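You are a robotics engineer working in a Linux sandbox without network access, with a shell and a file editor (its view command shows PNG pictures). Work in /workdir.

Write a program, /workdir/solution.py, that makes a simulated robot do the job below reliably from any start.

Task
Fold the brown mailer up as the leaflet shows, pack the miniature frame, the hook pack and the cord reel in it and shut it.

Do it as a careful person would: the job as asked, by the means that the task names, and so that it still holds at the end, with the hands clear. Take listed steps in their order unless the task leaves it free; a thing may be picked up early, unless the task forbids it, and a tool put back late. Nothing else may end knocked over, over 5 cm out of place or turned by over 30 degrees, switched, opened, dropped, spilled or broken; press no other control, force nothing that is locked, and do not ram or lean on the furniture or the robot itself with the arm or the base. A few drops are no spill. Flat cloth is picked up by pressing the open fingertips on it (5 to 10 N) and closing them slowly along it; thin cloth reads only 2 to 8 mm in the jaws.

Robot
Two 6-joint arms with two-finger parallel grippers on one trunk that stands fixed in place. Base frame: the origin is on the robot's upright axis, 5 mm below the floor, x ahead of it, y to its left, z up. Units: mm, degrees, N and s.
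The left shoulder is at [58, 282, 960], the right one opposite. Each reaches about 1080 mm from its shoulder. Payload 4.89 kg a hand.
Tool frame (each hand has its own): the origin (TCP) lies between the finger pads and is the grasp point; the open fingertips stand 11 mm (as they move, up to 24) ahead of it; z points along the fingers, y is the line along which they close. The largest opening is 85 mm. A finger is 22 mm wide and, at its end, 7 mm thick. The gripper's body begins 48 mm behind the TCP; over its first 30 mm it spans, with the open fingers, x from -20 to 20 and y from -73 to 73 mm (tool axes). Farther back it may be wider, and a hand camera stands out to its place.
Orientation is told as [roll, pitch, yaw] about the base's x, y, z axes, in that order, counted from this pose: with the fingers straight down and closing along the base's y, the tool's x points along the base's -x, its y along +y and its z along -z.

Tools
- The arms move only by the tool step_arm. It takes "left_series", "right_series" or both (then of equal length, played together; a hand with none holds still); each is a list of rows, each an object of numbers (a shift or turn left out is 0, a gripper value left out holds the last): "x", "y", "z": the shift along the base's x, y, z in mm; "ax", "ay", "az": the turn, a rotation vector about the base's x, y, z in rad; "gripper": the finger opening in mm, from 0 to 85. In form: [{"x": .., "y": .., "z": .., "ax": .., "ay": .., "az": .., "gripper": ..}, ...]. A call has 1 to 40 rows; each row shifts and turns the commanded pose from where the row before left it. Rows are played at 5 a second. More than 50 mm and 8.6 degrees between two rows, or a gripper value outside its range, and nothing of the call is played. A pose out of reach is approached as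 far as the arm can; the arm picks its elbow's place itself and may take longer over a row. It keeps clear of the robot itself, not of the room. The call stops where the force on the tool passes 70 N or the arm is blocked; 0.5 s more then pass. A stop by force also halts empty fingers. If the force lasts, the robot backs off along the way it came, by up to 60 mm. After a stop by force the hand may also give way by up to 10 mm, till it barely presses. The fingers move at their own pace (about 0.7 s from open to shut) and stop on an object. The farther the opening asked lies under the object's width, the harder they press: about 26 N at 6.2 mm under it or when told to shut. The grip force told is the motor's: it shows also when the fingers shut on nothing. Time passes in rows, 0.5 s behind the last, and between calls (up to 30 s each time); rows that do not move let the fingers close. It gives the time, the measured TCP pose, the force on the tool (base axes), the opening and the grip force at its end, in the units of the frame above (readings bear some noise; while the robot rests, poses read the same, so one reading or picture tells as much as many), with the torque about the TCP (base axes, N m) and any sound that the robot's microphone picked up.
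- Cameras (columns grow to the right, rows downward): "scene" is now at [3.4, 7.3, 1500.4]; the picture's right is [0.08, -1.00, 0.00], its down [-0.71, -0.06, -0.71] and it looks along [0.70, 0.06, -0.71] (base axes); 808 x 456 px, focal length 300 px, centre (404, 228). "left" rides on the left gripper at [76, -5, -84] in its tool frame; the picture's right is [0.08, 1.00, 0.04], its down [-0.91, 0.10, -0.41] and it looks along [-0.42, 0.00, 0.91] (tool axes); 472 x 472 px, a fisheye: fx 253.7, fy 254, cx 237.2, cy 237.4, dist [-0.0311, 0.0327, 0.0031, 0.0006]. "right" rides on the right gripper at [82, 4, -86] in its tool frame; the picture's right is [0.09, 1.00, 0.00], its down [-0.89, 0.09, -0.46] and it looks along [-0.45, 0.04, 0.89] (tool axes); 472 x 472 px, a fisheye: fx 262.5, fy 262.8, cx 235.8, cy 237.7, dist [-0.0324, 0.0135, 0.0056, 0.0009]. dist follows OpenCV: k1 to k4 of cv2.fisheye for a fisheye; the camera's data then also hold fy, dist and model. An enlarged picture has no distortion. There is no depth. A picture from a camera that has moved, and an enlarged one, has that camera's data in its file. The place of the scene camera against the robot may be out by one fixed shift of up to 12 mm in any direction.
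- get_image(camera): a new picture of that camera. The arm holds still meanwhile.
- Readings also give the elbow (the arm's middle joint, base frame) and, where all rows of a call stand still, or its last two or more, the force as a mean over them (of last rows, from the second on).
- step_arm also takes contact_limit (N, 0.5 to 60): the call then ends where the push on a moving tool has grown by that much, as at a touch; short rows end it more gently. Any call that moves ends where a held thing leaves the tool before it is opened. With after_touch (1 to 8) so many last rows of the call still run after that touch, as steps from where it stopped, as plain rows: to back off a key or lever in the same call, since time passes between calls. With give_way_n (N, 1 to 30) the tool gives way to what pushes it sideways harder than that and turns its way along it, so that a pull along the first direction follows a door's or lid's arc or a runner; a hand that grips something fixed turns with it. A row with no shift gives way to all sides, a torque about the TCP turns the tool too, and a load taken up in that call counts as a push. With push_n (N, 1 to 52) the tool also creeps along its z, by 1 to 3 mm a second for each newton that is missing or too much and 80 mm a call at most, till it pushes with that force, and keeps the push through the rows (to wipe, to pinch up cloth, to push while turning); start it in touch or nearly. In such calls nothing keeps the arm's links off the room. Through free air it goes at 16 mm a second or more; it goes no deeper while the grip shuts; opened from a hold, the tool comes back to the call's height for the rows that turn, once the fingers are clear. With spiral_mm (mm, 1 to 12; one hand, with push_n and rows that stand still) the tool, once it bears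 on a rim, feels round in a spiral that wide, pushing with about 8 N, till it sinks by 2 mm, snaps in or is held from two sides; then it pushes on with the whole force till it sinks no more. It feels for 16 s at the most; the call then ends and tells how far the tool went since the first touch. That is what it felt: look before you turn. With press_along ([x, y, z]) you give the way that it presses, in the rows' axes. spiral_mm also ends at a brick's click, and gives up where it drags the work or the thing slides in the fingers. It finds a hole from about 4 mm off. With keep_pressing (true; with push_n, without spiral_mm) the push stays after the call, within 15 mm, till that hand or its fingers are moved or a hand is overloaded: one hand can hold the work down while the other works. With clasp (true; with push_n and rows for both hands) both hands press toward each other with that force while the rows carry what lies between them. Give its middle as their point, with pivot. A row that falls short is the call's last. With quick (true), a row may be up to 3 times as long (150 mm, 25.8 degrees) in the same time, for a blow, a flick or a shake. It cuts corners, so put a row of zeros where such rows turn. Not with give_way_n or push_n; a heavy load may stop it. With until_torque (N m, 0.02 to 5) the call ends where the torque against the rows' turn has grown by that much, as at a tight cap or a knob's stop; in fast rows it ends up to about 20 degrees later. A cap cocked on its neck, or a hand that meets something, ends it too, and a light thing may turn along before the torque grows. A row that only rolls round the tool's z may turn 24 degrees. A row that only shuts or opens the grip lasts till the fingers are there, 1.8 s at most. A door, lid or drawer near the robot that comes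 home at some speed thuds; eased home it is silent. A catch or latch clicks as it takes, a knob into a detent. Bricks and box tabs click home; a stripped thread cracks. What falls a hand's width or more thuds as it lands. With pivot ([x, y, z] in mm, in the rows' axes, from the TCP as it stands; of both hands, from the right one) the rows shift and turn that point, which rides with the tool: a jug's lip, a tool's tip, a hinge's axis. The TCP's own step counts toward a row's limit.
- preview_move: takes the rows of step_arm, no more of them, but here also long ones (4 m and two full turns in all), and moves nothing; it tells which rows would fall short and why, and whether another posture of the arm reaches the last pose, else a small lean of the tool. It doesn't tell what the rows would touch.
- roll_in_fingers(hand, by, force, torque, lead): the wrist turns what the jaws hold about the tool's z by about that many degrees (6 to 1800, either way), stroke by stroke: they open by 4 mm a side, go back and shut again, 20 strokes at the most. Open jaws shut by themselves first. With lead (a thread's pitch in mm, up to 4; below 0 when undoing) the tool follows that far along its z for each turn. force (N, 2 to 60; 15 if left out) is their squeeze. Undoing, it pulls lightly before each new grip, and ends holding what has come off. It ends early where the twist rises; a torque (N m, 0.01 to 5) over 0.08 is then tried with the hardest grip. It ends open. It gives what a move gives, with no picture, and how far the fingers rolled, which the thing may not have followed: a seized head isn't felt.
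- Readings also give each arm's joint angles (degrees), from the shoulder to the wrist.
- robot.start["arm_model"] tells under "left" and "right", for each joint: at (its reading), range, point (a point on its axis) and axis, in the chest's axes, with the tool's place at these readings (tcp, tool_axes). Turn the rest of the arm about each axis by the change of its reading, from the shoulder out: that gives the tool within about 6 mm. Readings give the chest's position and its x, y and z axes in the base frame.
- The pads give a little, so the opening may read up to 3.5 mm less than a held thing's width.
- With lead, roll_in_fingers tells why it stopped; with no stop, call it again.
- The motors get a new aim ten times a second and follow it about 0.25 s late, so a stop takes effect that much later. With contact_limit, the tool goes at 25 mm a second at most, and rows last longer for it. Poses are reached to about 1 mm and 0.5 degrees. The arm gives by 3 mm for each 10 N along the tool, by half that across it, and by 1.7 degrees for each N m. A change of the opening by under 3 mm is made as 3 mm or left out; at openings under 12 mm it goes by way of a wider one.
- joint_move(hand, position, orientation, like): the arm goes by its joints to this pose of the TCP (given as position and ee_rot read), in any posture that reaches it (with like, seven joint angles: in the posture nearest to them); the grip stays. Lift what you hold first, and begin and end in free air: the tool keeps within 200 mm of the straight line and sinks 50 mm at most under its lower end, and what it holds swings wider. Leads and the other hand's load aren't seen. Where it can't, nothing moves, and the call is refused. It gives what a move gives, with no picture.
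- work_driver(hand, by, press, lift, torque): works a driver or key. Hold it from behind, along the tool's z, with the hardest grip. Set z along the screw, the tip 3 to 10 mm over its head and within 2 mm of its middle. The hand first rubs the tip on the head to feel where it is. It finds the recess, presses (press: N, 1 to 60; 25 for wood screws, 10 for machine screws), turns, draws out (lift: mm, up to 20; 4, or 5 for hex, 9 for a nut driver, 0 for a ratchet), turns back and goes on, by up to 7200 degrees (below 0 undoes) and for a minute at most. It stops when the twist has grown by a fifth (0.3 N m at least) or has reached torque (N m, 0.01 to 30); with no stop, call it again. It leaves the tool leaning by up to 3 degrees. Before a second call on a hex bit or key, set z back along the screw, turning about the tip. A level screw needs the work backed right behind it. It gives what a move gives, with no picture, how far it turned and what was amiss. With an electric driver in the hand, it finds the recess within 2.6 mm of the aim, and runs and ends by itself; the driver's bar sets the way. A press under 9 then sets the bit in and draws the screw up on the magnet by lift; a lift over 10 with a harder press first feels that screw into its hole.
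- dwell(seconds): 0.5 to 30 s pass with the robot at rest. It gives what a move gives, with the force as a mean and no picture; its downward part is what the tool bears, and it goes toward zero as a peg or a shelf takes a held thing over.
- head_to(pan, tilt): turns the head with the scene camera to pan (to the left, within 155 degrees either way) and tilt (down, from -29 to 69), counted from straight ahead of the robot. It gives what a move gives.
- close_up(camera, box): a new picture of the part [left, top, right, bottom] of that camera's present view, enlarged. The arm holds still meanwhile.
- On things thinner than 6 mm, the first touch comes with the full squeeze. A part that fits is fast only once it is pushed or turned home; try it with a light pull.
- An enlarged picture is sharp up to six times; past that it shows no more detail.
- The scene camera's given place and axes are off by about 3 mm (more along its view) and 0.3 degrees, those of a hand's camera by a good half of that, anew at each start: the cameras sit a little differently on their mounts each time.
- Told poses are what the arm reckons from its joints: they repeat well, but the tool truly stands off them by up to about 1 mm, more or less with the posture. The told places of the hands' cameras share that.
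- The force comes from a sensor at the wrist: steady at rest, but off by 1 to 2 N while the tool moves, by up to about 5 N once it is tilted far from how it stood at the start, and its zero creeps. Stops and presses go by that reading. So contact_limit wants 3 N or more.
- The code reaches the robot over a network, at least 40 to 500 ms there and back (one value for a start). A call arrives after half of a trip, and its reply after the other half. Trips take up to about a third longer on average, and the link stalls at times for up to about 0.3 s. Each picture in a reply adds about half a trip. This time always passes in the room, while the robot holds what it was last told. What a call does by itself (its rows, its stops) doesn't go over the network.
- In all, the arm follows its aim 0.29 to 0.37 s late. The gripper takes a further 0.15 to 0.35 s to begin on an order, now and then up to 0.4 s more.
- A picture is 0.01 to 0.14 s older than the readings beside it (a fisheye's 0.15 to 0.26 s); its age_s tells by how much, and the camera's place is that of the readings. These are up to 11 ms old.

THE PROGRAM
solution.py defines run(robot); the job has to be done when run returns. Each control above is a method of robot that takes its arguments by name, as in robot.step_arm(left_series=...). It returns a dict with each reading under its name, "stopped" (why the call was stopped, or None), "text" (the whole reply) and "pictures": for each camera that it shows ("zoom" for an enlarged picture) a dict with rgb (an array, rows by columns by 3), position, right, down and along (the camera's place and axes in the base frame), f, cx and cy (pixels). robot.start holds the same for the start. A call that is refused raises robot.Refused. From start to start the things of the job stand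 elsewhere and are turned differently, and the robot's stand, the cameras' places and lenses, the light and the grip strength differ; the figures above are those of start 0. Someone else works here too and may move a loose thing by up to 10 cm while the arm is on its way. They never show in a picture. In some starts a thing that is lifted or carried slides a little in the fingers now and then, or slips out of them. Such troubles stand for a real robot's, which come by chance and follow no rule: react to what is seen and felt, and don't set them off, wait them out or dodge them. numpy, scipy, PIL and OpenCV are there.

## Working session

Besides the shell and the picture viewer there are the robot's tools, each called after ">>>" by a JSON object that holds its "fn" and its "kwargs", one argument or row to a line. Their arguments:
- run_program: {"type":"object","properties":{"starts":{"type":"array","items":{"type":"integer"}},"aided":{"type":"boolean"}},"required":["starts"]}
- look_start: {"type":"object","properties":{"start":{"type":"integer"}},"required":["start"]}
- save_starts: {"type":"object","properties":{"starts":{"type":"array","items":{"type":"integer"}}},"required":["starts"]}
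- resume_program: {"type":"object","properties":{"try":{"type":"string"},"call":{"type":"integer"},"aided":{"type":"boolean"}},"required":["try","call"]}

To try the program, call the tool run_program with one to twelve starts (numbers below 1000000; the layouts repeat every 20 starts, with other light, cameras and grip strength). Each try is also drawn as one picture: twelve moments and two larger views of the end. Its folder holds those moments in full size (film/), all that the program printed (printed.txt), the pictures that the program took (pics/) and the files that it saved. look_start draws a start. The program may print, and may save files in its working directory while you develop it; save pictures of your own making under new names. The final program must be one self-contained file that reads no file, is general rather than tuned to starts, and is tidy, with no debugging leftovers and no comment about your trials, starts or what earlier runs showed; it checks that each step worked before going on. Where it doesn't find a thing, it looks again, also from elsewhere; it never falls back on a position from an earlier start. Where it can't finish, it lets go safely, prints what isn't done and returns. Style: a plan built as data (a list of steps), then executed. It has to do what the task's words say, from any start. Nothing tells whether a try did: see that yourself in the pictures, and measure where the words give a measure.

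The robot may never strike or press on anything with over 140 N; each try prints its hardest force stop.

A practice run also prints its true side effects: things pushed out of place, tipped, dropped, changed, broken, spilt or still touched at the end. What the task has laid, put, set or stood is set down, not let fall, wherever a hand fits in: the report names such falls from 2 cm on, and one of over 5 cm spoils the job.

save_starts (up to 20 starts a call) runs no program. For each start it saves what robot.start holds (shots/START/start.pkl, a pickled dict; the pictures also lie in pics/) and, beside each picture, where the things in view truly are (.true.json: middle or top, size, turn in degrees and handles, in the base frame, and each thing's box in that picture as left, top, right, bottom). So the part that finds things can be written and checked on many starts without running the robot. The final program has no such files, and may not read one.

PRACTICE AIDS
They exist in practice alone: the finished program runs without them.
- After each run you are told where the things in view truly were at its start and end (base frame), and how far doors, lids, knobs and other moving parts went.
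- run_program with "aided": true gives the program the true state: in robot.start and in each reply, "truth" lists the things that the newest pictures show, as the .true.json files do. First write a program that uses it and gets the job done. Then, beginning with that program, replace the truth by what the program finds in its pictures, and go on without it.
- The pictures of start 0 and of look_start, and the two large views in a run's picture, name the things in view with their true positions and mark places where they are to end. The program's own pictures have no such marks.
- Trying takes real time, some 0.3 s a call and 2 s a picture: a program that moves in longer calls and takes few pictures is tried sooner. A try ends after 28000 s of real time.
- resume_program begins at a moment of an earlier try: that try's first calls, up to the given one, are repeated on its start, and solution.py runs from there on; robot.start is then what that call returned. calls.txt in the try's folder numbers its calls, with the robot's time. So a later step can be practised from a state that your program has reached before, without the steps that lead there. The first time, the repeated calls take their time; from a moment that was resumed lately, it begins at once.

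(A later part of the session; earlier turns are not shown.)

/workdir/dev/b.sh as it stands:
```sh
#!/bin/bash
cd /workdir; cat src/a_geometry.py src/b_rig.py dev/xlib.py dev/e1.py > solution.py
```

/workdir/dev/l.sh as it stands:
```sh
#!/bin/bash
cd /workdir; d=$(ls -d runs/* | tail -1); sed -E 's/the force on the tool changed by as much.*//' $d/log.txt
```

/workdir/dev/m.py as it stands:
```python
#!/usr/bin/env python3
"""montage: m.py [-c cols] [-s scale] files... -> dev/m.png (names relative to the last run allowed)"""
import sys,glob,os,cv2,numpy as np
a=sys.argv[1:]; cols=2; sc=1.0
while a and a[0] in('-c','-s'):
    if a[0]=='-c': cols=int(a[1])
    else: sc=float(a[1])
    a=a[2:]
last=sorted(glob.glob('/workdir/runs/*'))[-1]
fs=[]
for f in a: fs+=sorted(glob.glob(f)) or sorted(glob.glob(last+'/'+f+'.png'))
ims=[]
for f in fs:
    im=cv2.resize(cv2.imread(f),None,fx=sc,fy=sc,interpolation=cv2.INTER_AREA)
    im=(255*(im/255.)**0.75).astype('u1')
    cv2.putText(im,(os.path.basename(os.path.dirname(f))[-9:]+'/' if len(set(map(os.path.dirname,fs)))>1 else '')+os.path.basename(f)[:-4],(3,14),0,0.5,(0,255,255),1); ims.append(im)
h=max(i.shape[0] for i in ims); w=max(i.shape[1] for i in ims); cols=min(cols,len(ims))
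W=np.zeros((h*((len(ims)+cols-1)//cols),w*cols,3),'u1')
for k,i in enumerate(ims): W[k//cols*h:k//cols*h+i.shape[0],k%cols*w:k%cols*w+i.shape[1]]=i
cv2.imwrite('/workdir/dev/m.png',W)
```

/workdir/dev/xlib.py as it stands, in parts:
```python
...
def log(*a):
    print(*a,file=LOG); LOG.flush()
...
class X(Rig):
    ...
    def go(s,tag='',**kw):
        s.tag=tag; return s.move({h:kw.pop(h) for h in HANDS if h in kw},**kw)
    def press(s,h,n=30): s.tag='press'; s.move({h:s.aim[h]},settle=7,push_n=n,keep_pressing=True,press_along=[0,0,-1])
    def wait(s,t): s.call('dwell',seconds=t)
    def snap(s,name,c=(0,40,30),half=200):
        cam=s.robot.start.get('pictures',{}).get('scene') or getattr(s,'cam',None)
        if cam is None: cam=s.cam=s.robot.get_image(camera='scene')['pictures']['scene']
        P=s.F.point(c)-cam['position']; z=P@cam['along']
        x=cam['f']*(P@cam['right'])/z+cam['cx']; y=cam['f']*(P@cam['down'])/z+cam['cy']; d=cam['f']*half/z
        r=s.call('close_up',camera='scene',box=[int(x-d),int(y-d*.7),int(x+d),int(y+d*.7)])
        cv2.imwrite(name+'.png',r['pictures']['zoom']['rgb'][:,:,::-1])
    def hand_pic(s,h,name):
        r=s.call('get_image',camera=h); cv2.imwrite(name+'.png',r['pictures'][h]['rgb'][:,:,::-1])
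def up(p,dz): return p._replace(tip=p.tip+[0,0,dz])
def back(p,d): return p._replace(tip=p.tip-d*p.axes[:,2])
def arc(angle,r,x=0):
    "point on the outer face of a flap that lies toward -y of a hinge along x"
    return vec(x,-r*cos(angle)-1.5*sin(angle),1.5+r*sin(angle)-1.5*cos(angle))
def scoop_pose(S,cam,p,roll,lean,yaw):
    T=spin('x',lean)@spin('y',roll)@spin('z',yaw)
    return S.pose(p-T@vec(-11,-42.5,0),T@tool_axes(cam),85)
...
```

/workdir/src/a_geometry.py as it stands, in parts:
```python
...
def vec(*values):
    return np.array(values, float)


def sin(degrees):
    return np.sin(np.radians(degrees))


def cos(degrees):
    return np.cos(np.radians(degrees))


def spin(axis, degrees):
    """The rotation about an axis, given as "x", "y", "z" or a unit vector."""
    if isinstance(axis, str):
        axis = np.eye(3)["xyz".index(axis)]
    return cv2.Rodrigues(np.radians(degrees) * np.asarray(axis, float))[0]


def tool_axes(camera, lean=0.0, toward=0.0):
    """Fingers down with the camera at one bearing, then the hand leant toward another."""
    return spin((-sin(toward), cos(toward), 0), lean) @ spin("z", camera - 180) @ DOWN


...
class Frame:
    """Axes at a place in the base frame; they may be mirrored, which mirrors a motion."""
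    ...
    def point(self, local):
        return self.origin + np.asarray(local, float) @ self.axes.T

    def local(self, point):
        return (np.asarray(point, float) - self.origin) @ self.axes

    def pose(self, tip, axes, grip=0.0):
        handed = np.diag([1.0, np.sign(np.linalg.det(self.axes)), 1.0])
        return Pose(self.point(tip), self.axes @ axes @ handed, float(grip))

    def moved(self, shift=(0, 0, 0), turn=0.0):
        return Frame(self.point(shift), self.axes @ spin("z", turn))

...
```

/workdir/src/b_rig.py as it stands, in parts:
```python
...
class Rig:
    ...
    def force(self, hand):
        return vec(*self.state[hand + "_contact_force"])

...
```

>>> {"fn": "resume_program", "kwargs": {
  "try": "016_start2",
  "call": 12,
  "aided": true
}}

```text
start 2: the program ran to its end; ended at 49 s after 16 calls; force stops 0; side effects: mailer is still touched; picture: runs/017_start2/film.png
truly, at the start (base frame, mm): brown mailer middle [530.0, 49.0, 751.0], turned -65.0 degrees; miniature frame middle [613.0, 271.0, 757.0], turned -90.0 degrees; brown mailer inside top [534.0, 51.0, 752.0], turned -65.0 degrees; hook pack middle [934.0, -1.0, 758.0], turned -151.0 degrees; cord reel middle [673.0, -167.0, 758.0], turned 129.0 degrees; light switch rocker middle [902.0, 379.0, 1202.0], turned to 7.0 degrees (shut -7.0, open 7.0); brown mailer right inner wall middle [605.0, -109.0, 751.0], turned to 0.0 degrees (shut 90.0, open 0.0); brown mailer right wall top middle [592.0, -82.0, 751.0], turned to 0.0 degrees (shut 90.0, open 0.0); mailer leaflet middle [852.0, 287.0, 882.0], turned -43.0 degrees; brown mailer right outer wall middle [579.0, -55.0, 751.0], turned to -0.0 degrees (shut 90.0, open 0.0); brown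 mailer right back ear middle [651.0, -16.0, 751.0], turned to 0.0 degrees (shut 90.0, open 0.0); brown mailer right front ear middle [503.0, -85.0, 751.0], turned to -0.0 degrees (shut 90.0, open 0.0); brown mailer left lid wing middle [639.0, 206.0, 751.0], turned to 0.0 degrees (shut 90.0, open 0.0); brown mailer right lid wing middle [721.0, 32.0, 751.0], turned to 0.0 degrees (shut 90.0, open 0.0); brown mailer left back ear middle [557.0, 183.0, 751.0], turned to 0.0 degrees (shut 90.0, open 0.0); door lever middle [626.0, 685.0, 1030.0], turned to -0.0 degrees (shut 0.0, open 40.0)
truly, at the end (base frame, mm): brown mailer middle [509.0, 32.0, 751.0], turned -70.0 degrees; miniature frame middle [613.0, 271.0, 757.0], turned -90.0 degrees; brown mailer inside top [513.0, 34.0, 752.0], turned -70.0 degrees; hook pack middle [934.0, -1.0, 758.0], turned -151.0 degrees; cord reel middle [673.0, -167.0, 758.0], turned 129.0 degrees; brown mailer front wall middle [431.0, 4.0, 751.0], turned to 0.1 degrees (shut 90.0, open 0.0); brown mailer left front ear middle [394.0, 107.0, 751.0], turned to 0.1 degrees (shut 90.0, open 0.0); brown mailer right front ear middle [470.0, -99.0, 751.0], turned to 0.0 degrees (shut 90.0, open 0.0); brown mailer left outer wall middle [469.0, 140.0, 751.0], turned to 0.2 degrees (shut 90.0, open 0.0); brown mailer right outer wall middle [549.0, -76.0, 751.0], turned to 0.2 degrees (shut 90.0, open 0.0); brown mailer back wall middle [587.0, 61.0, 751.0], turned to -0.2 degrees (shut 90.0, open 0.0); brown mailer left wall top middle [459.0, 168.0, 751.0], turned to 0.0 degrees (shut 90.0, open 0.0); brown mailer right wall top middle [559.0, -104.0, 751.0], turned to -0.0 degrees (shut 90.0, open 0.0); brown mailer left back ear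 middle [548.0, 164.0, 751.0], turned to 0.1 degrees (shut 90.0, open 0.0); brown mailer right back ear middle [624.0, -42.0, 751.0], turned to 0.1 degrees (shut 90.0, open 0.0); brown mailer left inner wall middle [449.0, 196.0, 751.0], turned to 0.0 degrees (shut 90.0, open 0.0)
truly, parts that move: light switch rocker turns from -7 (shut) to 7 (open) degrees: 7 at the start, 7 to 7 on the way, 7 at the end; brown mailer right inner wall turns from 90 (shut) to 0 (open) degrees: 0 at the start, 0 to 0 on the way, 0 at the end; brown mailer right wall top turns from 90 (shut) to 0 (open) degrees: 0 at the start, 0 to 0 on the way, -0 at the end; brown mailer right outer wall turns from 90 (shut) to 0 (open) degrees: -0 at the start, -0 to 0.2 on the way, 0.2 at the end; brown mailer right back ear turns from 90 (shut) to 0 (open) degrees: 0 at the start, 0 to 0.1 on the way, 0.1 at the end; brown mailer right front ear turns from 90 (shut) to 0 (open) degrees: -0 at the start, -0 to -0 on the way, 0 at the end; brown mailer left lid wing turns from 90 (shut) to 0 (open) degrees: 0 at the start, 0 to 0 on the way, 0 at the end; brown mailer right lid wing turns from 90 (shut) to 0 (open) degrees: 0 at the start, 0 to 0 on the way, 0 at the end
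```

```bash
cd /workdir && dev/l.sh; dev/m.py a b
```

```text
[1] a13 L(-9.9 224.4 65.4|2 8 0|85) B=4 lid=8 tuck=3 box(0 -1 2 y-65 t0) 
[2] a19 L(-28.7 214.8 85.6|6 5 0|85) B=8 lid=10 box(-3 -4 2 y-62 t0) 
[3] a24 L(-48.7 205.2 100.7|5 7 1|85) B=9 lid=13 tuck=6 box(-7 -4 2 y-58 t0) 
[4] a30 L(-22.2 192.2 118.5|-4 7 4|85) B=1 lid=32 tuck=10 box(-2 -6 2 y-62 t0) 
[5] a38 L(7.5 174.0 139.5|-5 9 7|85) lid=43 tuck=11 box(5 -7 2 y-68 t0) 
[6] a50 L(25.5 139.8 162.8|1 -0 -1|85) B=-0 lid=17 tuck=-0 box(6 -6 2 y-70 t0) 
[7] a70 L(-9.5 82.2 195.3|1 -0 -0|85) 
[8] a90 L(-9.9 17.5 209.9|1 -0 0|85) 
[9] a110 L(-10.0 -48.0 198.6|2 -0 0|85) 
[10] a120 L(-10.2 -78.5 185.4|1 -0 -0|85) 
[11] a126 L(-9.8 -95.7 174.4|1 -0 0|85) 
[12] dwell 
[14] close_up 
[15] back L(-9.6 98.3 190.8|1 -1 0|85) 
[16] close_up 
```

```bash
cd /workdir
cat > dev/e1.py <<'E'
def run(robot):
    x=X(robot,[512,40,749,-65]); F=x.F
    S=F.moved((0,56.4,0),180); L=211.6
    for a,d in [(8,0),(8.5,-1),(9,-2),(9.5,-3),(15,-3),(22,-2.5),(30,-2),(40,-2),(50,-2),(60,-2),(70,-2),(80,5),(90,15),(110,20),(120,20),(126,20)]:
        x.go(f'a{a}',left=scoop_pose(S,0,arc(a,L-d),30,30,0),step=8 if a<60 else 20,turn=4,settle=2)
    x.wait(4); x.snap('a',(0,40,80),260)
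    x.go('back',left=[scoop_pose(S,0,arc(a,L-20),30,30,0) for a in (110,95,80,65)],step=25)
    x.snap('b',(0,40,80),260)
E
dev/b.sh
```

```text
(no output)
```

>>> {"fn": "resume_program", "kwargs": {
  "try": "016_start2",
  "call": 12,
  "aided": true
}}

```text
start 2: the program ran to its end; ended at 59 s after 21 calls; force stops 0; side effects: mailer is still touched; mailer front is still touched; picture: runs/018_start2/film.png
truly, at the start (base frame, mm): brown mailer middle [530.0, 49.0, 751.0], turned -65.0 degrees; miniature frame middle [613.0, 271.0, 757.0], turned -90.0 degrees; brown mailer inside top [534.0, 51.0, 752.0], turned -65.0 degrees; hook pack middle [934.0, -1.0, 758.0], turned -151.0 degrees; cord reel middle [673.0, -167.0, 758.0], turned 129.0 degrees; light switch rocker middle [902.0, 379.0, 1202.0], turned to 7.0 degrees (shut -7.0, open 7.0); brown mailer right inner wall middle [605.0, -109.0, 751.0], turned to 0.0 degrees (shut 90.0, open 0.0); brown mailer right wall top middle [592.0, -82.0, 751.0], turned to 0.0 degrees (shut 90.0, open 0.0); mailer leaflet middle [852.0, 287.0, 882.0], turned -43.0 degrees; brown mailer right outer wall middle [579.0, -55.0, 751.0], turned to -0.0 degrees (shut 90.0, open 0.0); brown mailer right back ear middle [651.0, -16.0, 751.0], turned to 0.0 degrees (shut 90.0, open 0.0); brown mailer right front ear middle [503.0, -85.0, 751.0], turned to -0.0 degrees (shut 90.0, open 0.0); brown mailer left lid wing middle [639.0, 206.0, 751.0], turned to 0.0 degrees (shut 90.0, open 0.0); brown mailer right lid wing middle [721.0, 32.0, 751.0], turned to 0.0 degrees (shut 90.0, open 0.0); brown mailer left back ear middle [557.0, 183.0, 751.0], turned to 0.0 degrees (shut 90.0, open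 0.0); door lever middle [626.0, 685.0, 1030.0], turned to -0.0 degrees (shut 0.0, open 40.0)
truly, at the end (base frame, mm): brown mailer middle [511.0, 39.0, 751.0], turned -65.0 degrees; miniature frame middle [613.0, 271.0, 757.0], turned -90.0 degrees; brown mailer inside top [514.0, 41.0, 753.0], turned -65.0 degrees; hook pack middle [934.0, -1.0, 758.0], turned -151.0 degrees; cord reel middle [673.0, -167.0, 758.0], turned 129.0 degrees; brown mailer front wall middle [436.0, 4.0, 751.0], turned to 0.5 degrees (shut 90.0, open 0.0); brown mailer left front ear middle [390.0, 104.0, 751.0], turned to 0.0 degrees (shut 90.0, open 0.0); brown mailer right front ear middle [484.0, -95.0, 751.0], turned to 0.0 degrees (shut 90.0, open 0.0); brown mailer left outer wall middle [462.0, 143.0, 752.0], turned to 0.4 degrees (shut 90.0, open 0.0); brown mailer right outer wall middle [560.0, -65.0, 752.0], turned to 0.4 degrees (shut 90.0, open 0.0); brown mailer back wall middle [586.0, 74.0, 751.0], turned to -1.4 degrees (shut 90.0, open 0.0); brown mailer left wall top middle [449.0, 170.0, 752.0], turned to -0.0 degrees (shut 90.0, open 0.0); brown mailer right wall top middle [572.0, -92.0, 752.0], turned to -0.0 degrees (shut 90.0, open 0.0); brown mailer left back ear middle [538.0, 173.0, 751.0], turned to -0.0 degrees (shut 90.0, open 0.0); brown mailer right back ear middle [631.0, -25.0, 751.0], turned to -0.0 degrees (shut 90.0, open 0.0); brown mailer left inner wall middle [437.0, 197.0, 752.0], turned to -0.0 degrees (shut 90.0, open 0.0)
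truly, parts that move: light switch rocker turns from -7 (shut) to 7 (open) degrees: 7 at the start, 7 to 7 on the way, 7 at the end; brown mailer right inner wall turns from 90 (shut) to 0 (open) degrees: 0 at the start, 0 to 0 on the way, 0 at the end; brown mailer right wall top turns from 90 (shut) to 0 (open) degrees: 0 at the start, 0 to 0 on the way, -0 at the end; brown mailer right outer wall turns from 90 (shut) to 0 (open) degrees: -0 at the start, -0 to 0.4 on the way, 0.4 at the end; brown mailer right back ear turns from 90 (shut) to 0 (open) degrees: 0 at the start, 0 to 0 on the way, -0 at the end; brown mailer right front ear turns from 90 (shut) to 0 (open) degrees: -0 at the start, -0 to -0 on the way, 0 at the end; brown mailer left lid wing turns from 90 (shut) to 0 (open) degrees: 0 at the start, 0 to 0 on the way, 0 at the end; brown mailer right lid wing turns from 90 (shut) to 0 (open) degrees: 0 at the start, 0 to 0 on the way, 0 at the end
```

```bash
cd /workdir && dev/l.sh; dev/m.py a b
```

```text
[1] a8 L(-9.8 228.2 47.3|1 6 0|85) B=2 lid=4 tuck=1 box(1 -0 2 y-65 t0) 
[2] a8.5 L(-9.8 228.1 48.8|1 4 -0|85) box(0 -1 2 y-65 t0) 
[3] a9 L(-9.7 227.9 50.6|0 3 0|85) B=3 
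[4] a9.5 L(-9.6 228.0 52.1|2 1 -1|85) 
[5] a15 L(-9.8 224.5 72.5|1 3 0|85) F=2 B=5 lid=6 box(0 -1 3 y-65 t2) 
[6] a22 L(-9.7 217.1 96.7|1 5 0|85) B=9 lid=10 tuck=3 box(0 -1 3 y-65 t1) 
[7] a30 L(-9.9 203.9 124.3|2 4 1|85) B=13 lid=16 tuck=5 
[8] a40 L(-9.8 182.1 154.9|0 3 1|85) lid=28 box(0 -1 4 y-65 t2) 
[9] a50 L(-9.3 154.9 180.3|2 -1 -0|85) F=0 B=-2 lid=7 box(0 -1 2 y-65 t1) 
[10] a60 L(-9.2 124.4 202.3|2 0 -1|85) 
[11] a70 L(-9.3 90.9 217.9|2 -0 -0|85) 
[12] a80 L(-9.4 53.9 221.6|1 -1 0|85) box(0 -1 2 y-65 t0) 
[13] a90 L(-8.9 17.7 214.2|2 -0 0|85) 
[14] a110 L(-9.4 -47.8 199.0|2 -0 0|85) 
[15] a120 L(-9.6 -78.1 184.8|2 -0 0|85) 
[16] a126 L(-9.6 -95.1 174.2|2 -0 0|85) 
[17] dwell 
[19] close_up 
[20] back L(-9.4 99.2 191.0|1 -1 0|85) 
[21] close_up 
```

```bash
cd /workdir
cat > dev/e1.py <<'E'
def run(robot):
    x=X(robot,[534,50,749,-63]); F=x.F
    S=F.moved((0,-56.4,0))
    T=tool_axes(270,35,270); c=T@vec(-11,0,0)
    def face(a): return S.pose(arc(a,44,45)-c,T,0)
    x.go('ready',right=[up(x.aim['right'],40),up(face(60),60),face(70)])
    for a in (86,90,94,98,104,115,104,98,94,90,80):
        x.go(f'in{a}',right=face(a),settle=3); log(np.round(x.force('right')@F.axes,1))
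    T2=tool_axes(270,15,0)
    def inner(v,z): return S.pose((50,v,z),T2,0)
    x.go('over',right=[up(face(70),50),inner(20,90),inner(20,35)])
    for v,z in [(5,35),(-5,33),(-12,28),(-20,20),(-27,8)]:
        x.go('out',right=inner(v,z),step=8,settle=20); log(np.round(x.force('right')@F.axes,1))
        x.go('rel',right=inner(20,35),step=8)
E
dev/b.sh; tail -2 runs/015_start2/calls.txt | cut -c1-100
```

```text
23 38.0 s step_arm
24 38.1 s close_up
```

>>> {"fn": "resume_program", "kwargs": {
  "try": "015_start2",
  "call": 23,
  "aided": true
}}

```text
start 2: the program ran to its end; ended at 99 s after 23 calls; force stops 0; side effects: mailer is still touched; picture: runs/019_start2/film.png
truly, at the start (base frame, mm): brown mailer middle [530.0, 49.0, 751.0], turned -65.0 degrees; miniature frame middle [613.0, 271.0, 757.0], turned -90.0 degrees; brown mailer inside top [534.0, 51.0, 752.0], turned -65.0 degrees; hook pack middle [934.0, -1.0, 758.0], turned -151.0 degrees; cord reel middle [673.0, -167.0, 758.0], turned 129.0 degrees; light switch rocker middle [902.0, 379.0, 1202.0], turned to 7.0 degrees (shut -7.0, open 7.0); brown mailer right inner wall middle [605.0, -109.0, 751.0], turned to 0.0 degrees (shut 90.0, open 0.0); brown mailer right wall top middle [592.0, -82.0, 751.0], turned to 0.0 degrees (shut 90.0, open 0.0); mailer leaflet middle [852.0, 287.0, 882.0], turned -43.0 degrees; brown mailer right outer wall middle [579.0, -55.0, 751.0], turned to -0.0 degrees (shut 90.0, open 0.0); brown mailer right back ear middle [651.0, -16.0, 751.0], turned to 0.0 degrees (shut 90.0, open 0.0); brown mailer right front ear middle [503.0, -85.0, 751.0], turned to -0.0 degrees (shut 90.0, open 0.0); brown mailer left lid wing middle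 [639.0, 206.0, 751.0], turned to 0.0 degrees (shut 90.0, open 0.0); brown mailer right lid wing middle [721.0, 32.0, 751.0], turned to 0.0 degrees (shut 90.0, open 0.0); brown mailer left back ear middle [557.0, 183.0, 751.0], turned to 0.0 degrees (shut 90.0, open 0.0); door lever middle [626.0, 685.0, 1030.0], turned to -0.0 degrees (shut 0.0, open 40.0)
truly, at the end (base frame, mm): brown mailer middle [534.0, 50.0, 751.0], turned -63.0 degrees; miniature frame middle [611.0, 275.0, 757.0], turned -88.0 degrees; brown mailer inside top [538.0, 52.0, 752.0], turned -63.0 degrees; hook pack middle [934.0, -1.0, 758.0], turned -151.0 degrees; cord reel middle [673.0, -167.0, 758.0], turned 129.0 degrees; brown mailer left outer wall middle [482.0, 153.0, 751.0], turned to 0.0 degrees (shut 90.0, open 0.0); brown mailer right front ear middle [514.0, -83.0, 762.0], turned to -2.7 degrees (shut 90.0, open 0.0); brown mailer front wall middle [464.0, 14.0, 764.0], turned to 29.9 degrees (shut 90.0, open 0.0); brown mailer right outer wall middle [586.0, -52.0, 751.0], turned to 0.0 degrees (shut 90.0, open 0.0); brown mailer back wall middle [608.0, 88.0, 751.0], turned to 0.0 degrees (shut 90.0, open 0.0); brown mailer left back ear middle [557.0, 185.0, 751.0], turned to 0.1 degrees (shut 90.0, open 0.0); brown mailer left wall top middle [468.0, 179.0, 751.0], turned to -0.0 degrees (shut 90.0, open 0.0); brown mailer left front ear middle [414.0, 112.0, 762.0], turned to -2.7 degrees (shut 90.0, open 0.0); brown mailer right wall top middle [600.0, -79.0, 751.0], turned to -0.0 degrees (shut 90.0, open 0.0); brown mailer left inner wall middle [455.0, 205.0, 751.0], turned to -0.0 degrees (shut 90.0, open 0.0); brown mailer right inner wall middle [613.0, -105.0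, 751.0], turned to -0.0 degrees (shut 90.0, open 0.0)
truly, parts that move: light switch rocker turns from -7 (shut) to 7 (open) degrees: 7 at the start, 7 to 7 on the way, 7 at the end; brown mailer right inner wall turns from 90 (shut) to 0 (open) degrees: 0 at the start, 0 to 0 on the way, -0 at the end; brown mailer right wall top turns from 90 (shut) to 0 (open) degrees: 0 at the start, 0 to 0 on the way, -0 at the end; brown mailer right outer wall turns from 90 (shut) to 0 (open) degrees: -0 at the start, -0 to -0 on the way, 0 at the end; brown mailer right back ear turns from 90 (shut) to 0 (open) degrees: 0 at the start, 0 to 0 on the way, 0 at the end; brown mailer right front ear turns from 90 (shut) to 0 (open) degrees: -0 at the start, -27.9 to -0 on the way, -2.7 at the end; brown mailer left lid wing turns from 90 (shut) to 0 (open) degrees: 0 at the start, 0 to 0 on the way, 0 at the end; brown mailer right lid wing turns from 90 (shut) to 0 (open) degrees: 0 at the start, 0 to 0 on the way, 0 at the end
```

```bash
cd /workdir && dev/l.sh | sed -E 's/R\([^)]*\)//' | paste -sd' '
```

```text
[1] ready  F=87 eLF=-12 eRF=-12 box(-1 0 2 y-63 t0)  [2] in86   [ 0.8  1.2 -0.6] [3] in90  F=88  [ 1.3  0.7 -0.3] [4] in94  F=93  [ 0.7  0.1 -0.7] [5] in98  F=96  [ 1.4 -0.1  0.8] [6] in104  F=103  [ 2.  -0.2 -0.8] [7] in115  F=114  [ 0.4 -0.2  0.9] [8] in104  F=103  [ 1.   0.5 -0.9] [9] in98  F=97  [ 0.8  0.9 -0.5] [10] in94  F=93 box(0 0 2 y-63 t0)  [ 0.9  1.7 -1.2] [11] in90  F=89  [ 0.9  1.3 -0.7] [12] in80  F=87  [ 0.8  2.4 -1.4] [13] over   [14] out  F=77  [-0.1  0.5  0.3] [15] rel   [16] out  F=60 eLF=-9 eRF=-9  [-0.9  1.7  0.2] [17] rel  F=70  [18] out  F=47 eLF=-5 eRF=-5  [0.5 1.2 0.1] [19] rel  F=69 eLF=-10 eRF=-9  [20] out  F=28 eLF=-2 eRF=-2  [-0.5  0.9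  1.9] [21] rel  F=52 eLF=-6 eRF=-6  [22] out  F=6 eLF=-0 eRF=-0  [ 0.1 -0.2  0.8] [23] rel  F=30 eLF=-3 eRF=-3 
```

```bash
cd /workdir
python3 - <<'E'
s=open('dev/xlib.py').read()
i=s.index('def scoop_pose')
s=s[:i]+'''def scoop_pose(S,cam,p,roll,lean,yaw,g=85):
    T=spin('x',lean)@spin('y',roll)@spin('z',yaw)
    return S.pose(p-T@vec(-11,-g/2,0),T@tool_axes(cam),g)
def chain(lengths,angles,off=1.5,x=0):
    p=vec(x,0,1.5); a=0
    for l,d in zip(lengths,angles): a+=d; p=p+l*vec(0,-cos(a),sin(a))
    return p+off*vec(0,-sin(a),-cos(a))
def scoop(x,h,S,cam,L,pre,keep):
    p=scoop_pose(S,cam,vec(0,-L-7,5),0,2.5,-5)
    x.go('over',**{h:[up(p,100),p]})
    x.go('touch',**{h:up(p,-9)},contact_limit=3,step=1.5)
    A=lambda:S.local(x.pose(h).tip)+spin('x',2.5)@spin('z',-5)@vec(-11,-42.5,0)
    z=A()[2]
    x.go('edge',**{h:[scoop_pose(S,cam,vec(0,-L-6,z+.4),0,2.5,-5),scoop_pose(S,cam,vec(0,-L+8,z+.4),0,2.5,-5)]},step=1.5,contact_limit=4)
    y=A()[1]; log('edge at',round(y+L,1),'table at',round(z,1))
    S=S.moved((0,y+L,z))
    path=[scoop_pose(S,cam,vec(0,-L+pre,.3),0,2.5,-5)]
    for lift,d,roll,lean,yaw in [(3.4,pre,6,3,-5),(6.7,pre,16,6,-3),(10,pre,25,10,0),(16,(pre+keep)/2,25,15,0),(25,keep,25,20,0)]:
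        path.append(scoop_pose(S,cam,arc(np.degrees(np.arcsin(lift/L)),L-d),roll,lean,yaw))
    for p in path: x.go('lift',**{h:p},turn=5)
    return S
'''
open('dev/xlib.py','w').write(s)
E
cat > dev/e1.py <<'E'
def run(robot):
    x=X(robot); F=x.F
    H=tool_axes(0,48,270)
    hp=F.pose((0,0,12),H)
    x.go('over',right=[up(hp,100),hp],left=F.pose((-150,150,250),tool_axes(180),85))
    x.press('right')
    S=F.moved((0,56.4,0),180); L=211.6
    S2=scoop(x,'left',S,0,L,2,0)
    for lam,lean,d in [(10,25,0),(20,30,0),(30,35,0),(40,40,0),(50,40,0)]:
        x.go(f'l{lam}',left=scoop_pose(S2,0,chain((53.1,109.5,49-d),(min(10,.7*lam),lam,min(4,.3*lam))),25,lean,0),step=15)
    for roll,d,g in [(12,15,85),(0,30,85),(0,30,60),(0,30,35),(0,30,15)]:
        x.go(f'deep',left=scoop_pose(S2,0,chain((53.1,109.5,49-d),(10,50,2)),roll,40,0,g),step=8)
    def pin(B,lam,psi,g=0):
        return S2.pose(chain((53.1,109.5,19),(B,lam,psi-B-lam),0,11),spin('x',90-psi)@tool_axes(0),g)
    x.go('pinch',left=pin(10,50,58),settle=4)
    for a in [(25,38,65),(45,33,78),(70,32,100),(90,32,110),(100,32,112),(110,32,115)]:
        x.go(f'pull{a}',left=pin(*a),step=15)
    x.wait(4); x.snap('a',(0,40,80),260)
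    x.go('back',left=[pin(90,28,105),pin(65,22,87)],step=25)
    x.go('open',left=[pin(65,22,87,50),up(pin(65,22,87,50),50)],step=25)
    x.snap('b',(0,40,80),260)
E
dev/b.sh
```

```text
(no output)
```

>>> {"fn": "run_program", "kwargs": {
  "starts": [2],
  "aided": true
}}

```text
start 2: the program ran to its end; ended at 53 s after 33 calls; force stops 0; side effects: mailer is still touched; picture: runs/020_start2/film.png
truly, at the start (base frame, mm): brown mailer middle [530.0, 49.0, 751.0], turned -65.0 degrees; miniature frame middle [613.0, 271.0, 757.0], turned -90.0 degrees; brown mailer inside top [534.0, 51.0, 752.0], turned -65.0 degrees; hook pack middle [934.0, -1.0, 758.0], turned -151.0 degrees; cord reel middle [673.0, -167.0, 758.0], turned 129.0 degrees; light switch rocker middle [902.0, 379.0, 1202.0], turned to 7.0 degrees (shut -7.0, open 7.0); brown mailer right inner wall middle [605.0, -109.0, 751.0], turned to 0.0 degrees (shut 90.0, open 0.0); brown mailer right wall top middle [592.0, -82.0, 751.0], turned to 0.0 degrees (shut 90.0, open 0.0); mailer leaflet middle [852.0, 287.0, 882.0], turned -43.0 degrees; brown mailer right outer wall middle [579.0, -55.0, 751.0], turned to -0.0 degrees (shut 90.0, open 0.0); brown mailer right back ear middle [651.0, -16.0, 751.0], turned to 0.0 degrees (shut 90.0, open 0.0); brown mailer right front ear middle [503.0, -85.0, 751.0], turned to -0.0 degrees (shut 90.0, open 0.0); brown mailer left lid wing middle [639.0, 206.0, 751.0], turned to 0.0 degrees (shut 90.0, open 0.0); brown mailer right lid wing middle [721.0, 32.0, 751.0], turned to 0.0 degrees (shut 90.0, open 0.0); brown mailer left back ear middle [557.0, 183.0, 751.0], turned to 0.0 degrees (shut 90.0, open 0.0); door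 lever middle [626.0, 685.0, 1030.0], turned to -0.0 degrees (shut 0.0, open 40.0)
truly, at the end (base frame, mm): brown mailer middle [529.0, 49.0, 751.0], turned -65.0 degrees; miniature frame middle [613.0, 271.0, 757.0], turned -90.0 degrees; brown mailer inside top [533.0, 51.0, 752.0], turned -65.0 degrees; hook pack middle [934.0, -1.0, 758.0], turned -151.0 degrees; cord reel middle [673.0, -167.0, 758.0], turned 129.0 degrees; brown mailer front wall middle [455.0, 14.0, 751.0], turned to 1.2 degrees (shut 90.0, open 0.0); brown mailer tuck flap middle [637.0, 100.0, 925.0], turned to -1.5 degrees (shut 90.0, open 0.0); brown mailer back wall middle [591.0, 78.0, 775.0], turned to 64.7 degrees (shut 90.0, open 0.0); brown mailer right outer wall middle [579.0, -55.0, 751.0], turned to 1.0 degrees (shut 90.0, open 0.0); brown mailer left outer wall middle [480.0, 153.0, 751.0], turned to 0.9 degrees (shut 90.0, open 0.0); brown mailer right front ear middle [502.0, -85.0, 751.0], turned to 0.0 degrees (shut 90.0, open 0.0); brown mailer left front ear middle [409.0, 113.0, 751.0], turned to 0.0 degrees (shut 90.0, open 0.0); brown mailer lid middle [616.0, 90.0, 851.0], turned to 8.2 degrees (shut 90.0, open 0.0); brown mailer right back ear middle [637.0, -21.0, 774.0], turned to -0.0 degrees (shut 90.0, open 0.0); brown mailer left back ear middle [543.0, 177.0, 774.0], turned to -0.0 degrees (shut 90.0, open 0.0); brown mailer right wall top middle [591.0, -82.0, 752.0], turned to -0.0 degrees (shut 90.0, open 0.0)
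truly, parts that move: light switch rocker turns from -7 (shut) to 7 (open) degrees: 7 at the start, 7 to 7 on the way, 7 at the end; brown mailer right inner wall turns from 90 (shut) to 0 (open) degrees: 0 at the start, 0 to 0 on the way, -0 at the end; brown mailer right wall top turns from 90 (shut) to 0 (open) degrees: 0 at the start, 0 to 0 on the way, -0 at the end; brown mailer right outer wall turns from 90 (shut) to 0 (open) degrees: -0 at the start, -0 to 1 on the way, 1 at the end; brown mailer right back ear turns from 90 (shut) to 0 (open) degrees: 0 at the start, 0 to 0 on the way, -0 at the end; brown mailer right front ear turns from 90 (shut) to 0 (open) degrees: -0 at the start, -0 to -0 on the way, 0 at the end; brown mailer left lid wing turns from 90 (shut) to 0 (open) degrees: 0 at the start, 0 to 0 on the way, 0 at the end; brown mailer right lid wing turns from 90 (shut) to 0 (open) degrees: 0 at the start, 0 to 0 on the way, 0 at the end
```

```bash
cd /workdir && dev/l.sh; dev/m.py a b
```

```text
[1] over L(-149.7 149.9 250.3|0 0 1|85) R(0.2 0.4 11.8|1 2 -1|0) box(0 0 2 y-65 t0) 
[2] press R(0.4 0.7 6.2|3 -0 29|0) 
[3] over L(-14.4 233.5 7.6|1 -0 1|85) 
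[4] touch L(-14.3 233.5 2.0|1 -0 1|85) ['stopped in row 7 (left hand): 
[5] edge L(-14.5 224.6 2.8|1 2 -0|85) ['stopped in row 9 (left hand): 
edge at 2.1 table at 0.2
[6] lift L(-14.1 224.3 2.7|3 6 -0|85) 
[7] lift L(-14.1 224.3 4.7|3 7 0|85) 
[8] lift L(-12.5 223.5 7.6|2 3 0|85) B=1 lid=1 
[9] lift L(-9.9 223.3 13.1|2 7 -0|85) 
[10] lift L(-9.8 223.3 23.1|3 5 0|85) B=2 lid=2 
[11] lift L(-9.8 223.6 34.9|1 3 -0|85) B=4 lid=4 
[12] l10 L(-10.1 218.9 69.0|3 4 0|85) B=8 lid=9 tuck=2 
[13] l20 L(-10.5 204.3 108.8|2 3 0|85) B=14 lid=15 tuck=4 
[14] l30 L(-10.8 189.4 133.6|3 1 -1|85) B=18 lid=20 
[15] l40 L(-10.6 171.6 156.3|1 1 -1|85) B=25 lid=22 
[16] l50 L(-10.3 148.9 172.2|3 1 -0|85) B=33 
[17] deep L(-11.5 144.9 160.4|2 1 0|85) lid=21 tuck=3 
[18] deep L(-11.7 139.4 149.1|1 1 -0|85) lid=20 tuck=2 
[19] deep L(-11.0 148.9 140.2|1 -1 -2|60) B=34 lid=18 
[20] deep L(-11.1 158.3 132.1|1 -0 -1|36) 
[21] deep L(-11.2 165.7 125.7|1 -0 -2|15) 
[22] pinch L(-10.8 171.0 121.8|3 0 -0|3) B=34 lid=18 tuck=6 
[23] pull(25, 38, 65) L(-11.4 157.1 134.4|4 -4 -8|3) B=42 lid=16 tuck=7 box(0 1 2 y-65 t0) 
[24] pull(45, 33, 78) L(-11.7 116.5 160.9|3 -4 -13|3) F=2 B=59 lid=12 tuck=5 box(0 1 4 y-64 t2) 
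[25] pull(70, 32, 100) L(-11.1 47.0 175.2|5 2 -13|3) F=3 B=82 lid=11 tuck=3 box(-0 1 5 y-64 t3) 
[26] pull(90, 32, 110) L(-10.5 -8.0 164.7|9 6 -11|3) F=4 B=103 lid=9 tuck=-6 box(-1 0 6 y-64 t4) 
[27] pull(100, 32, 112) L(-10.3 -31.7 152.4|7 10 -11|3) B=113 lid=7 tuck=-12 oL=1 box(0 0 6 y-65 t4) 
[28] pull(110, 32, 115) L(-10.3 -50.9 141.0|7 20 2|3) F=5 B=119 lid=9 tuck=-16 oR=1 box(-0 -1 7 y-65 t5) 
[29] dwell F=4 box(-0 -1 6 y-65 t4) 
[30] close_up 
[31] back L(-11.5 82.7 176.3|3 -3 -16|3) B=72 lid=6 tuck=4 
[32] open L(-11.6 84.2 226.8|1 -0 -0|50) F=1 B=65 lid=8 tuck=-2 box(-0 -1 2 y-65 t0) 
[33] close_up 
```

```bash
cd /workdir
cat > dev/e1.py <<'E'
def run(robot):
    x=X(robot,[530,49,749,-65]); F=x.F
    S=F.moved((0,56.4,0),180)
    def at(a,r,lean,off=8): return S.pose(chain((r,),(a,),1.5+off),spin('x',lean)@tool_axes(0),0)
    x.go('behind',left=[up(at(58,195,30),65),at(58,195,30)])
    x.go('push',left=[at(80,190,30),at(100,190,30)],step=20)
    for r in (150,100,60,42): x.go(f'r{r}',left=at(100,r,30),step=12)
    for a in (115,125,135,142,148,154):
        x.go(f'a{a}',left=at(a,42,30,7.5*sin(abs(150-a))),step=8,settle=2)
        if np.linalg.norm(x.force('left'))>22: break
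    x.wait(5); x.snap('a',(0,40,80),260)
    x.go('back',left=[at(120,42,30),at(90,42,35),at(75,42,35),at(70,120,25),at(70,230,20)],step=25)
    x.snap('b',(0,40,80),260)
E
dev/b.sh
```

```text
(no output)
```

>>> {"fn": "resume_program", "kwargs": {
  "try": "020_start2",
  "call": 32,
  "aided": true
}}

```text
start 2: the program ran to its end; ended at 81 s after 17 calls; force stops 0; side effects: mailer is still touched; picture: runs/021_start2/film.png
truly, at the start (base frame, mm): brown mailer middle [530.0, 49.0, 751.0], turned -65.0 degrees; miniature frame middle [613.0, 271.0, 757.0], turned -90.0 degrees; brown mailer inside top [534.0, 51.0, 752.0], turned -65.0 degrees; hook pack middle [934.0, -1.0, 758.0], turned -151.0 degrees; cord reel middle [673.0, -167.0, 758.0], turned 129.0 degrees; light switch rocker middle [902.0, 379.0, 1202.0], turned to 7.0 degrees (shut -7.0, open 7.0); brown mailer right inner wall middle [605.0, -109.0, 751.0], turned to 0.0 degrees (shut 90.0, open 0.0); brown mailer right wall top middle [592.0, -82.0, 751.0], turned to 0.0 degrees (shut 90.0, open 0.0); mailer leaflet middle [852.0, 287.0, 882.0], turned -43.0 degrees; brown mailer right outer wall middle [579.0, -55.0, 751.0], turned to -0.0 degrees (shut 90.0, open 0.0); brown mailer right back ear middle [651.0, -16.0, 751.0], turned to 0.0 degrees (shut 90.0, open 0.0); brown mailer right front ear middle [503.0, -85.0, 751.0], turned to -0.0 degrees (shut 90.0, open 0.0); brown mailer left lid wing middle [639.0, 206.0, 751.0], turned to 0.0 degrees (shut 90.0, open 0.0); brown mailer right lid wing middle [721.0, 32.0, 751.0], turned to 0.0 degrees (shut 90.0, open 0.0); brown mailer left back ear middle [557.0, 183.0, 751.0], turned to 0.0 degrees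 (shut 90.0, open 0.0); door lever middle [626.0, 685.0, 1030.0], turned to -0.0 degrees (shut 0.0, open 40.0)
truly, at the end (base frame, mm): brown mailer middle [530.0, 49.0, 751.0], turned -65.0 degrees; miniature frame middle [613.0, 271.0, 757.0], turned -90.0 degrees; brown mailer inside top [533.0, 51.0, 752.0], turned -65.0 degrees; hook pack middle [934.0, -1.0, 758.0], turned -151.0 degrees; cord reel middle [673.0, -167.0, 758.0], turned 129.0 degrees; brown mailer front wall middle [455.0, 14.0, 751.0], turned to 1.2 degrees (shut 90.0, open 0.0); brown mailer tuck flap middle [624.0, 94.0, 930.0], turned to -1.5 degrees (shut 90.0, open 0.0); brown mailer back wall middle [584.0, 75.0, 777.0], turned to 81.4 degrees (shut 90.0, open 0.0); brown mailer right outer wall middle [579.0, -55.0, 751.0], turned to 0.2 degrees (shut 90.0, open 0.0); brown mailer left outer wall middle [480.0, 153.0, 751.0], turned to 0.2 degrees (shut 90.0, open 0.0); brown mailer right front ear middle [502.0, -85.0, 751.0], turned to 0.0 degrees (shut 90.0, open 0.0); brown mailer left front ear middle [409.0, 113.0, 751.0], turned to 0.0 degrees (shut 90.0, open 0.0); brown mailer lid middle [603.0, 84.0, 856.0], turned to -8.8 degrees (shut 90.0, open 0.0); brown mailer right back ear middle [632.0, -24.0, 776.0], turned to -3.0 degrees (shut 90.0, open 0.0); brown mailer left back ear middle [538.0, 174.0, 776.0], turned to -3.0 degrees (shut 90.0, open 0.0); brown mailer right wall top middle [591.0, -82.0, 751.0], turned to -0.0 degrees (shut 90.0, open 0.0)
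truly, parts that move: light switch rocker turns from -7 (shut) to 7 (open) degrees: 7 at the start, 7 to 7 on the way, 7 at the end; brown mailer right inner wall turns from 90 (shut) to 0 (open) degrees: 0 at the start, 0 to 0 on the way, -0 at the end; brown mailer right wall top turns from 90 (shut) to 0 (open) degrees: 0 at the start, 0 to 0 on the way, -0 at the end; brown mailer right outer wall turns from 90 (shut) to 0 (open) degrees: -0 at the start, -0 to 1 on the way, 0.2 at the end; brown mailer right back ear turns from 90 (shut) to 0 (open) degrees: 0 at the start, -16 to 0 on the way, -3 at the end; brown mailer right front ear turns from 90 (shut) to 0 (open) degrees: -0 at the start, -0 to -0 on the way, 0 at the end; brown mailer left lid wing turns from 90 (shut) to 0 (open) degrees: 0 at the start, 0 to 0 on the way, 0 at the end; brown mailer right lid wing turns from 90 (shut) to 0 (open) degrees: 0 at the start, 0 to 0 on the way, 0 at the end
```

```bash
cd /workdir && dev/l.sh; dev/m.py a b
```

```text
[1] behind L(0.5 168.2 162.0|1 -1 -0|0) F=1 B=65 lid=8 tuck=-2 oL=1 oR=1 box(-0 -1 2 y-65 t0) 
[2] push L(0.5 33.4 190.5|1 1 -1|0) B=92 lid=10 box(0 0 2 y-65 t0) 
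[3] r150 L(0.6 40.6 151.6|1 -0 2|0) 
[4] r100 L(0.7 48.9 101.8|1 1 0|0) 
[5] r60 L(0.9 56.0 62.9|1 1 0|0) B=94 
[6] r42 L(0.8 59.4 45.5|1 1 0|0) lid=9 
[7] a115 L(0.8 44.8 42.6|1 3 -1|0) B=111 
[8] a125 L(0.8 38.0 39.4|0 3 0|0) B=120 
[9] a135 L(1.0 32.0 35.9|-0 7 1|0) B=128 lid=-2 
[10] a142 L(0.5 28.2 32.8|-1 6 6|0) B=134 lid=-12 oR=0 
[11] a148 L(0.9 26.5 31.1|-1 9 10|0) B=137 lid=-17 eLB=-5 eRB=-5 
[12] a154 L(0.9 24.2 28.5|-3 8 15|0) B=141 lid=-23 eLB=-13 eRB=-13 
[13] dwell B=142 lid=-24 eLB=-16 eRB=-16 
[15] close_up 
[16] back L(0.9 144.5 215.0|1 -0 -1|0) B=81 lid=-9 eLB=-3 eRB=-3 
[17] close_up 
```

View /workdir/dev/m.png

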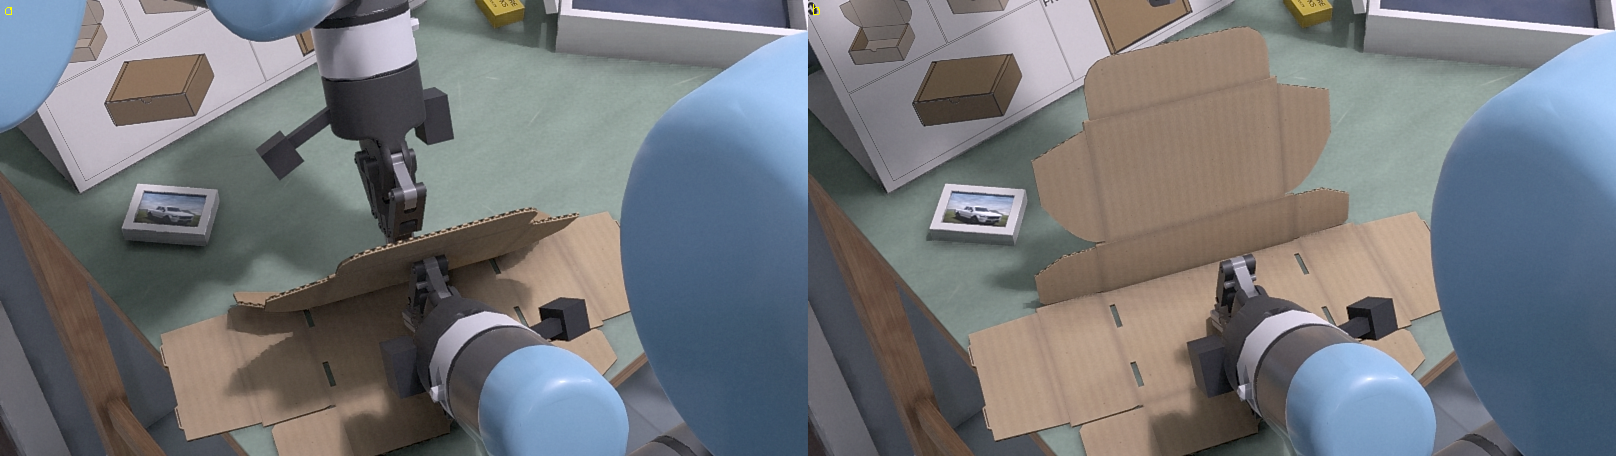

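```bash
cd /workdir && cp dev/e1.py dev/e_back2.py
cat >> dev/xlib.py <<'E'
def ear_pose(E,e,T,r=42,z=12):
    "E: frame at the ear's hinge, x along the unfolded ear, y into the box"
    n=vec(sin(e),-cos(e),0); c=11*abs(n@T[:,0])+9*abs(n@T[:,1])+1.5
    return E.pose(r*vec(cos(e),sin(e),0)+c*n+[0,0,z],T,0)
def ear(x,h,G,end,top=162):
    "G: side frame; end -1 front, +1 back"
    E=Frame(G.point((85,56.4*end,0)),G.axes@np.diag([1.,-end,1]))
    T=tool_axes(270,40,12) if end<0 else tool_axes(90,42,30)
    p=ear_pose(E,-35,T,45,30)
    x.go('to ear',**{h:[up(p,70),p]})
    for e,r,z in [(0,45,28),(30,45,22),(60,43,15),(90,42,12),(120,42,12),(140,42,12),(top,42,12)]:
        x.go(f'e{e}',**{h:[ear_pose(E,e-13,T,r,z),ear_pose(E,e,T,r,z)]},step=8)
    x.wait(4); x.snap(f'ear{end}',(0,0,40),170)
    p=ear_pose(E,65,T)
    x.go('rel',**{h:[ear_pose(E,e,T) for e in (140,120,100,80)]+[p,back(p,80)]},step=20)
E
cat > dev/e1.py <<'E'
def run(robot):
    x=X(robot,[530,49,749,-65]); F=x.F
    x.go('swap',right=[back(x.aim['right'],60),F.pose((100,-150,150),tool_axes(270),85)],left=[up(x.aim['left'],30),F.pose((-60,0,245),tool_axes(270,20,180))])
    hp=F.pose((-30,6,9),tool_axes(270,20,180))
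    x.go('hold',left=[up(hp,60),hp]); x.press('left')
    S=F.moved((20,-56.4,0)); L=53.6
    S2=scoop(x,'right',S,180,L,3,1)
    for a,lean,d in [(40,25,0),(55,30,0),(70,30,0)]:
        x.go(f'a{a}',right=scoop_pose(S2,180,arc(a,L-d),25,lean,0),step=10)
    def face(a,r=40,lean=40):
        T=spin('x',lean)@spin('y',25)
        return S.pose(arc(a,r,20)-T@vec(11,-42.5,0),T@tool_axes(180),85)
    for a in (90,110,130,145,154): x.go(f'a{a}',right=face(a),step=10)
    x.wait(4)
    x.go('rel',right=[face(120),face(90),face(70),back(face(70),70)],step=20)
    ear(x,'right',F,-1); ear(x,'right',F,1)
    x.snap('b',(0,0,40),170); x.hand_pic('left','l')
E
dev/b.sh
```

```text
(no output)
```

>>> {"fn": "resume_program", "kwargs": {
  "try": "021_start2",
  "call": 48,
  "aided": true
}}

```text
start 2: the program ran to its end; ended at 161 s after 47 calls; force stops 0; side effects: mailer is still touched; picture: runs/022_start2/film.png
truly, at the start (base frame, mm): brown mailer middle [530.0, 49.0, 751.0], turned -65.0 degrees; miniature frame middle [613.0, 271.0, 757.0], turned -90.0 degrees; brown mailer inside top [534.0, 51.0, 752.0], turned -65.0 degrees; hook pack middle [934.0, -1.0, 758.0], turned -151.0 degrees; cord reel middle [673.0, -167.0, 758.0], turned 129.0 degrees; light switch rocker middle [902.0, 379.0, 1202.0], turned to 7.0 degrees (shut -7.0, open 7.0); brown mailer right inner wall middle [605.0, -109.0, 751.0], turned to 0.0 degrees (shut 90.0, open 0.0); brown mailer right wall top middle [592.0, -82.0, 751.0], turned to 0.0 degrees (shut 90.0, open 0.0); mailer leaflet middle [852.0, 287.0, 882.0], turned -43.0 degrees; brown mailer right outer wall middle [579.0, -55.0, 751.0], turned to -0.0 degrees (shut 90.0, open 0.0); brown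 mailer right back ear middle [651.0, -16.0, 751.0], turned to 0.0 degrees (shut 90.0, open 0.0); brown mailer right front ear middle [503.0, -85.0, 751.0], turned to -0.0 degrees (shut 90.0, open 0.0); brown mailer left lid wing middle [639.0, 206.0, 751.0], turned to 0.0 degrees (shut 90.0, open 0.0); brown mailer right lid wing middle [721.0, 32.0, 751.0], turned to 0.0 degrees (shut 90.0, open 0.0); brown mailer left back ear middle [557.0, 183.0, 751.0], turned to 0.0 degrees (shut 90.0, open 0.0); door lever middle [626.0, 685.0, 1030.0], turned to -0.0 degrees (shut 0.0, open 40.0)
truly, at the end (base frame, mm): brown mailer middle [528.0, 47.0, 751.0], turned -63.0 degrees; miniature frame middle [613.0, 271.0, 757.0], turned -90.0 degrees; brown mailer inside top [531.0, 49.0, 752.0], turned -63.0 degrees; hook pack middle [934.0, -1.0, 758.0], turned -151.0 degrees; cord reel middle [673.0, -167.0, 758.0], turned 129.0 degrees; brown mailer back wall middle [584.0, 76.0, 777.0], turned to 75.5 degrees (shut 90.0, open 0.0); brown mailer left outer wall middle [475.0, 150.0, 751.0], turned to 0.1 degrees (shut 90.0, open 0.0); brown mailer front wall middle [473.0, 19.0, 777.0], turned to 79.5 degrees (shut 90.0, open 0.0); brown mailer left back ear middle [535.0, 174.0, 775.0], turned to -3.0 degrees (shut 90.0, open 0.0); brown mailer right inner wall middle [607.0, -108.0, 751.0], turned to -0.0 degrees (shut 90.0, open 0.0); brown mailer right wall top middle [594.0, -82.0, 751.0], turned to -0.0 degrees (shut 90.0, open 0.0); brown mailer right front ear middle [536.0, -52.0, 780.0], turned to 72.3 degrees (shut 90.0, open 0.0); brown mailer left front ear middle [419.0, 114.0, 775.0], turned to -13.9 degrees (shut 90.0, open 0.0); brown mailer right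 outer wall middle [580.0, -55.0, 751.0], turned to 0.1 degrees (shut 90.0, open 0.0); brown mailer left wall top middle [462.0, 176.0, 751.0], turned to -0.0 degrees (shut 90.0, open 0.0); brown mailer lid middle [610.0, 89.0, 853.0], turned to -9.2 degrees (shut 90.0, open 0.0)
truly, parts that move: light switch rocker turns from -7 (shut) to 7 (open) degrees: 7 at the start, 7 to 7 on the way, 7 at the end; brown mailer right inner wall turns from 90 (shut) to 0 (open) degrees: 0 at the start, 0 to 0 on the way, -0 at the end; brown mailer right wall top turns from 90 (shut) to 0 (open) degrees: 0 at the start, 0 to 0 on the way, -0 at the end; brown mailer right outer wall turns from 90 (shut) to 0 (open) degrees: -0 at the start, -0 to 1 on the way, 0.1 at the end; brown mailer right back ear turns from 90 (shut) to 0 (open) degrees: 0 at the start, -16 to 156.4 on the way, 156.4 at the end; brown mailer right front ear turns from 90 (shut) to 0 (open) degrees: -0 at the start, -32.5 to 155.1 on the way, 72.3 at the end; brown mailer left lid wing turns from 90 (shut) to 0 (open) degrees: 0 at the start, 0 to 0 on the way, 0 at the end; brown mailer right lid wing turns from 90 (shut) to 0 (open) degrees: 0 at the start, -1.4 to 0 on the way, -1.4 at the end
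```

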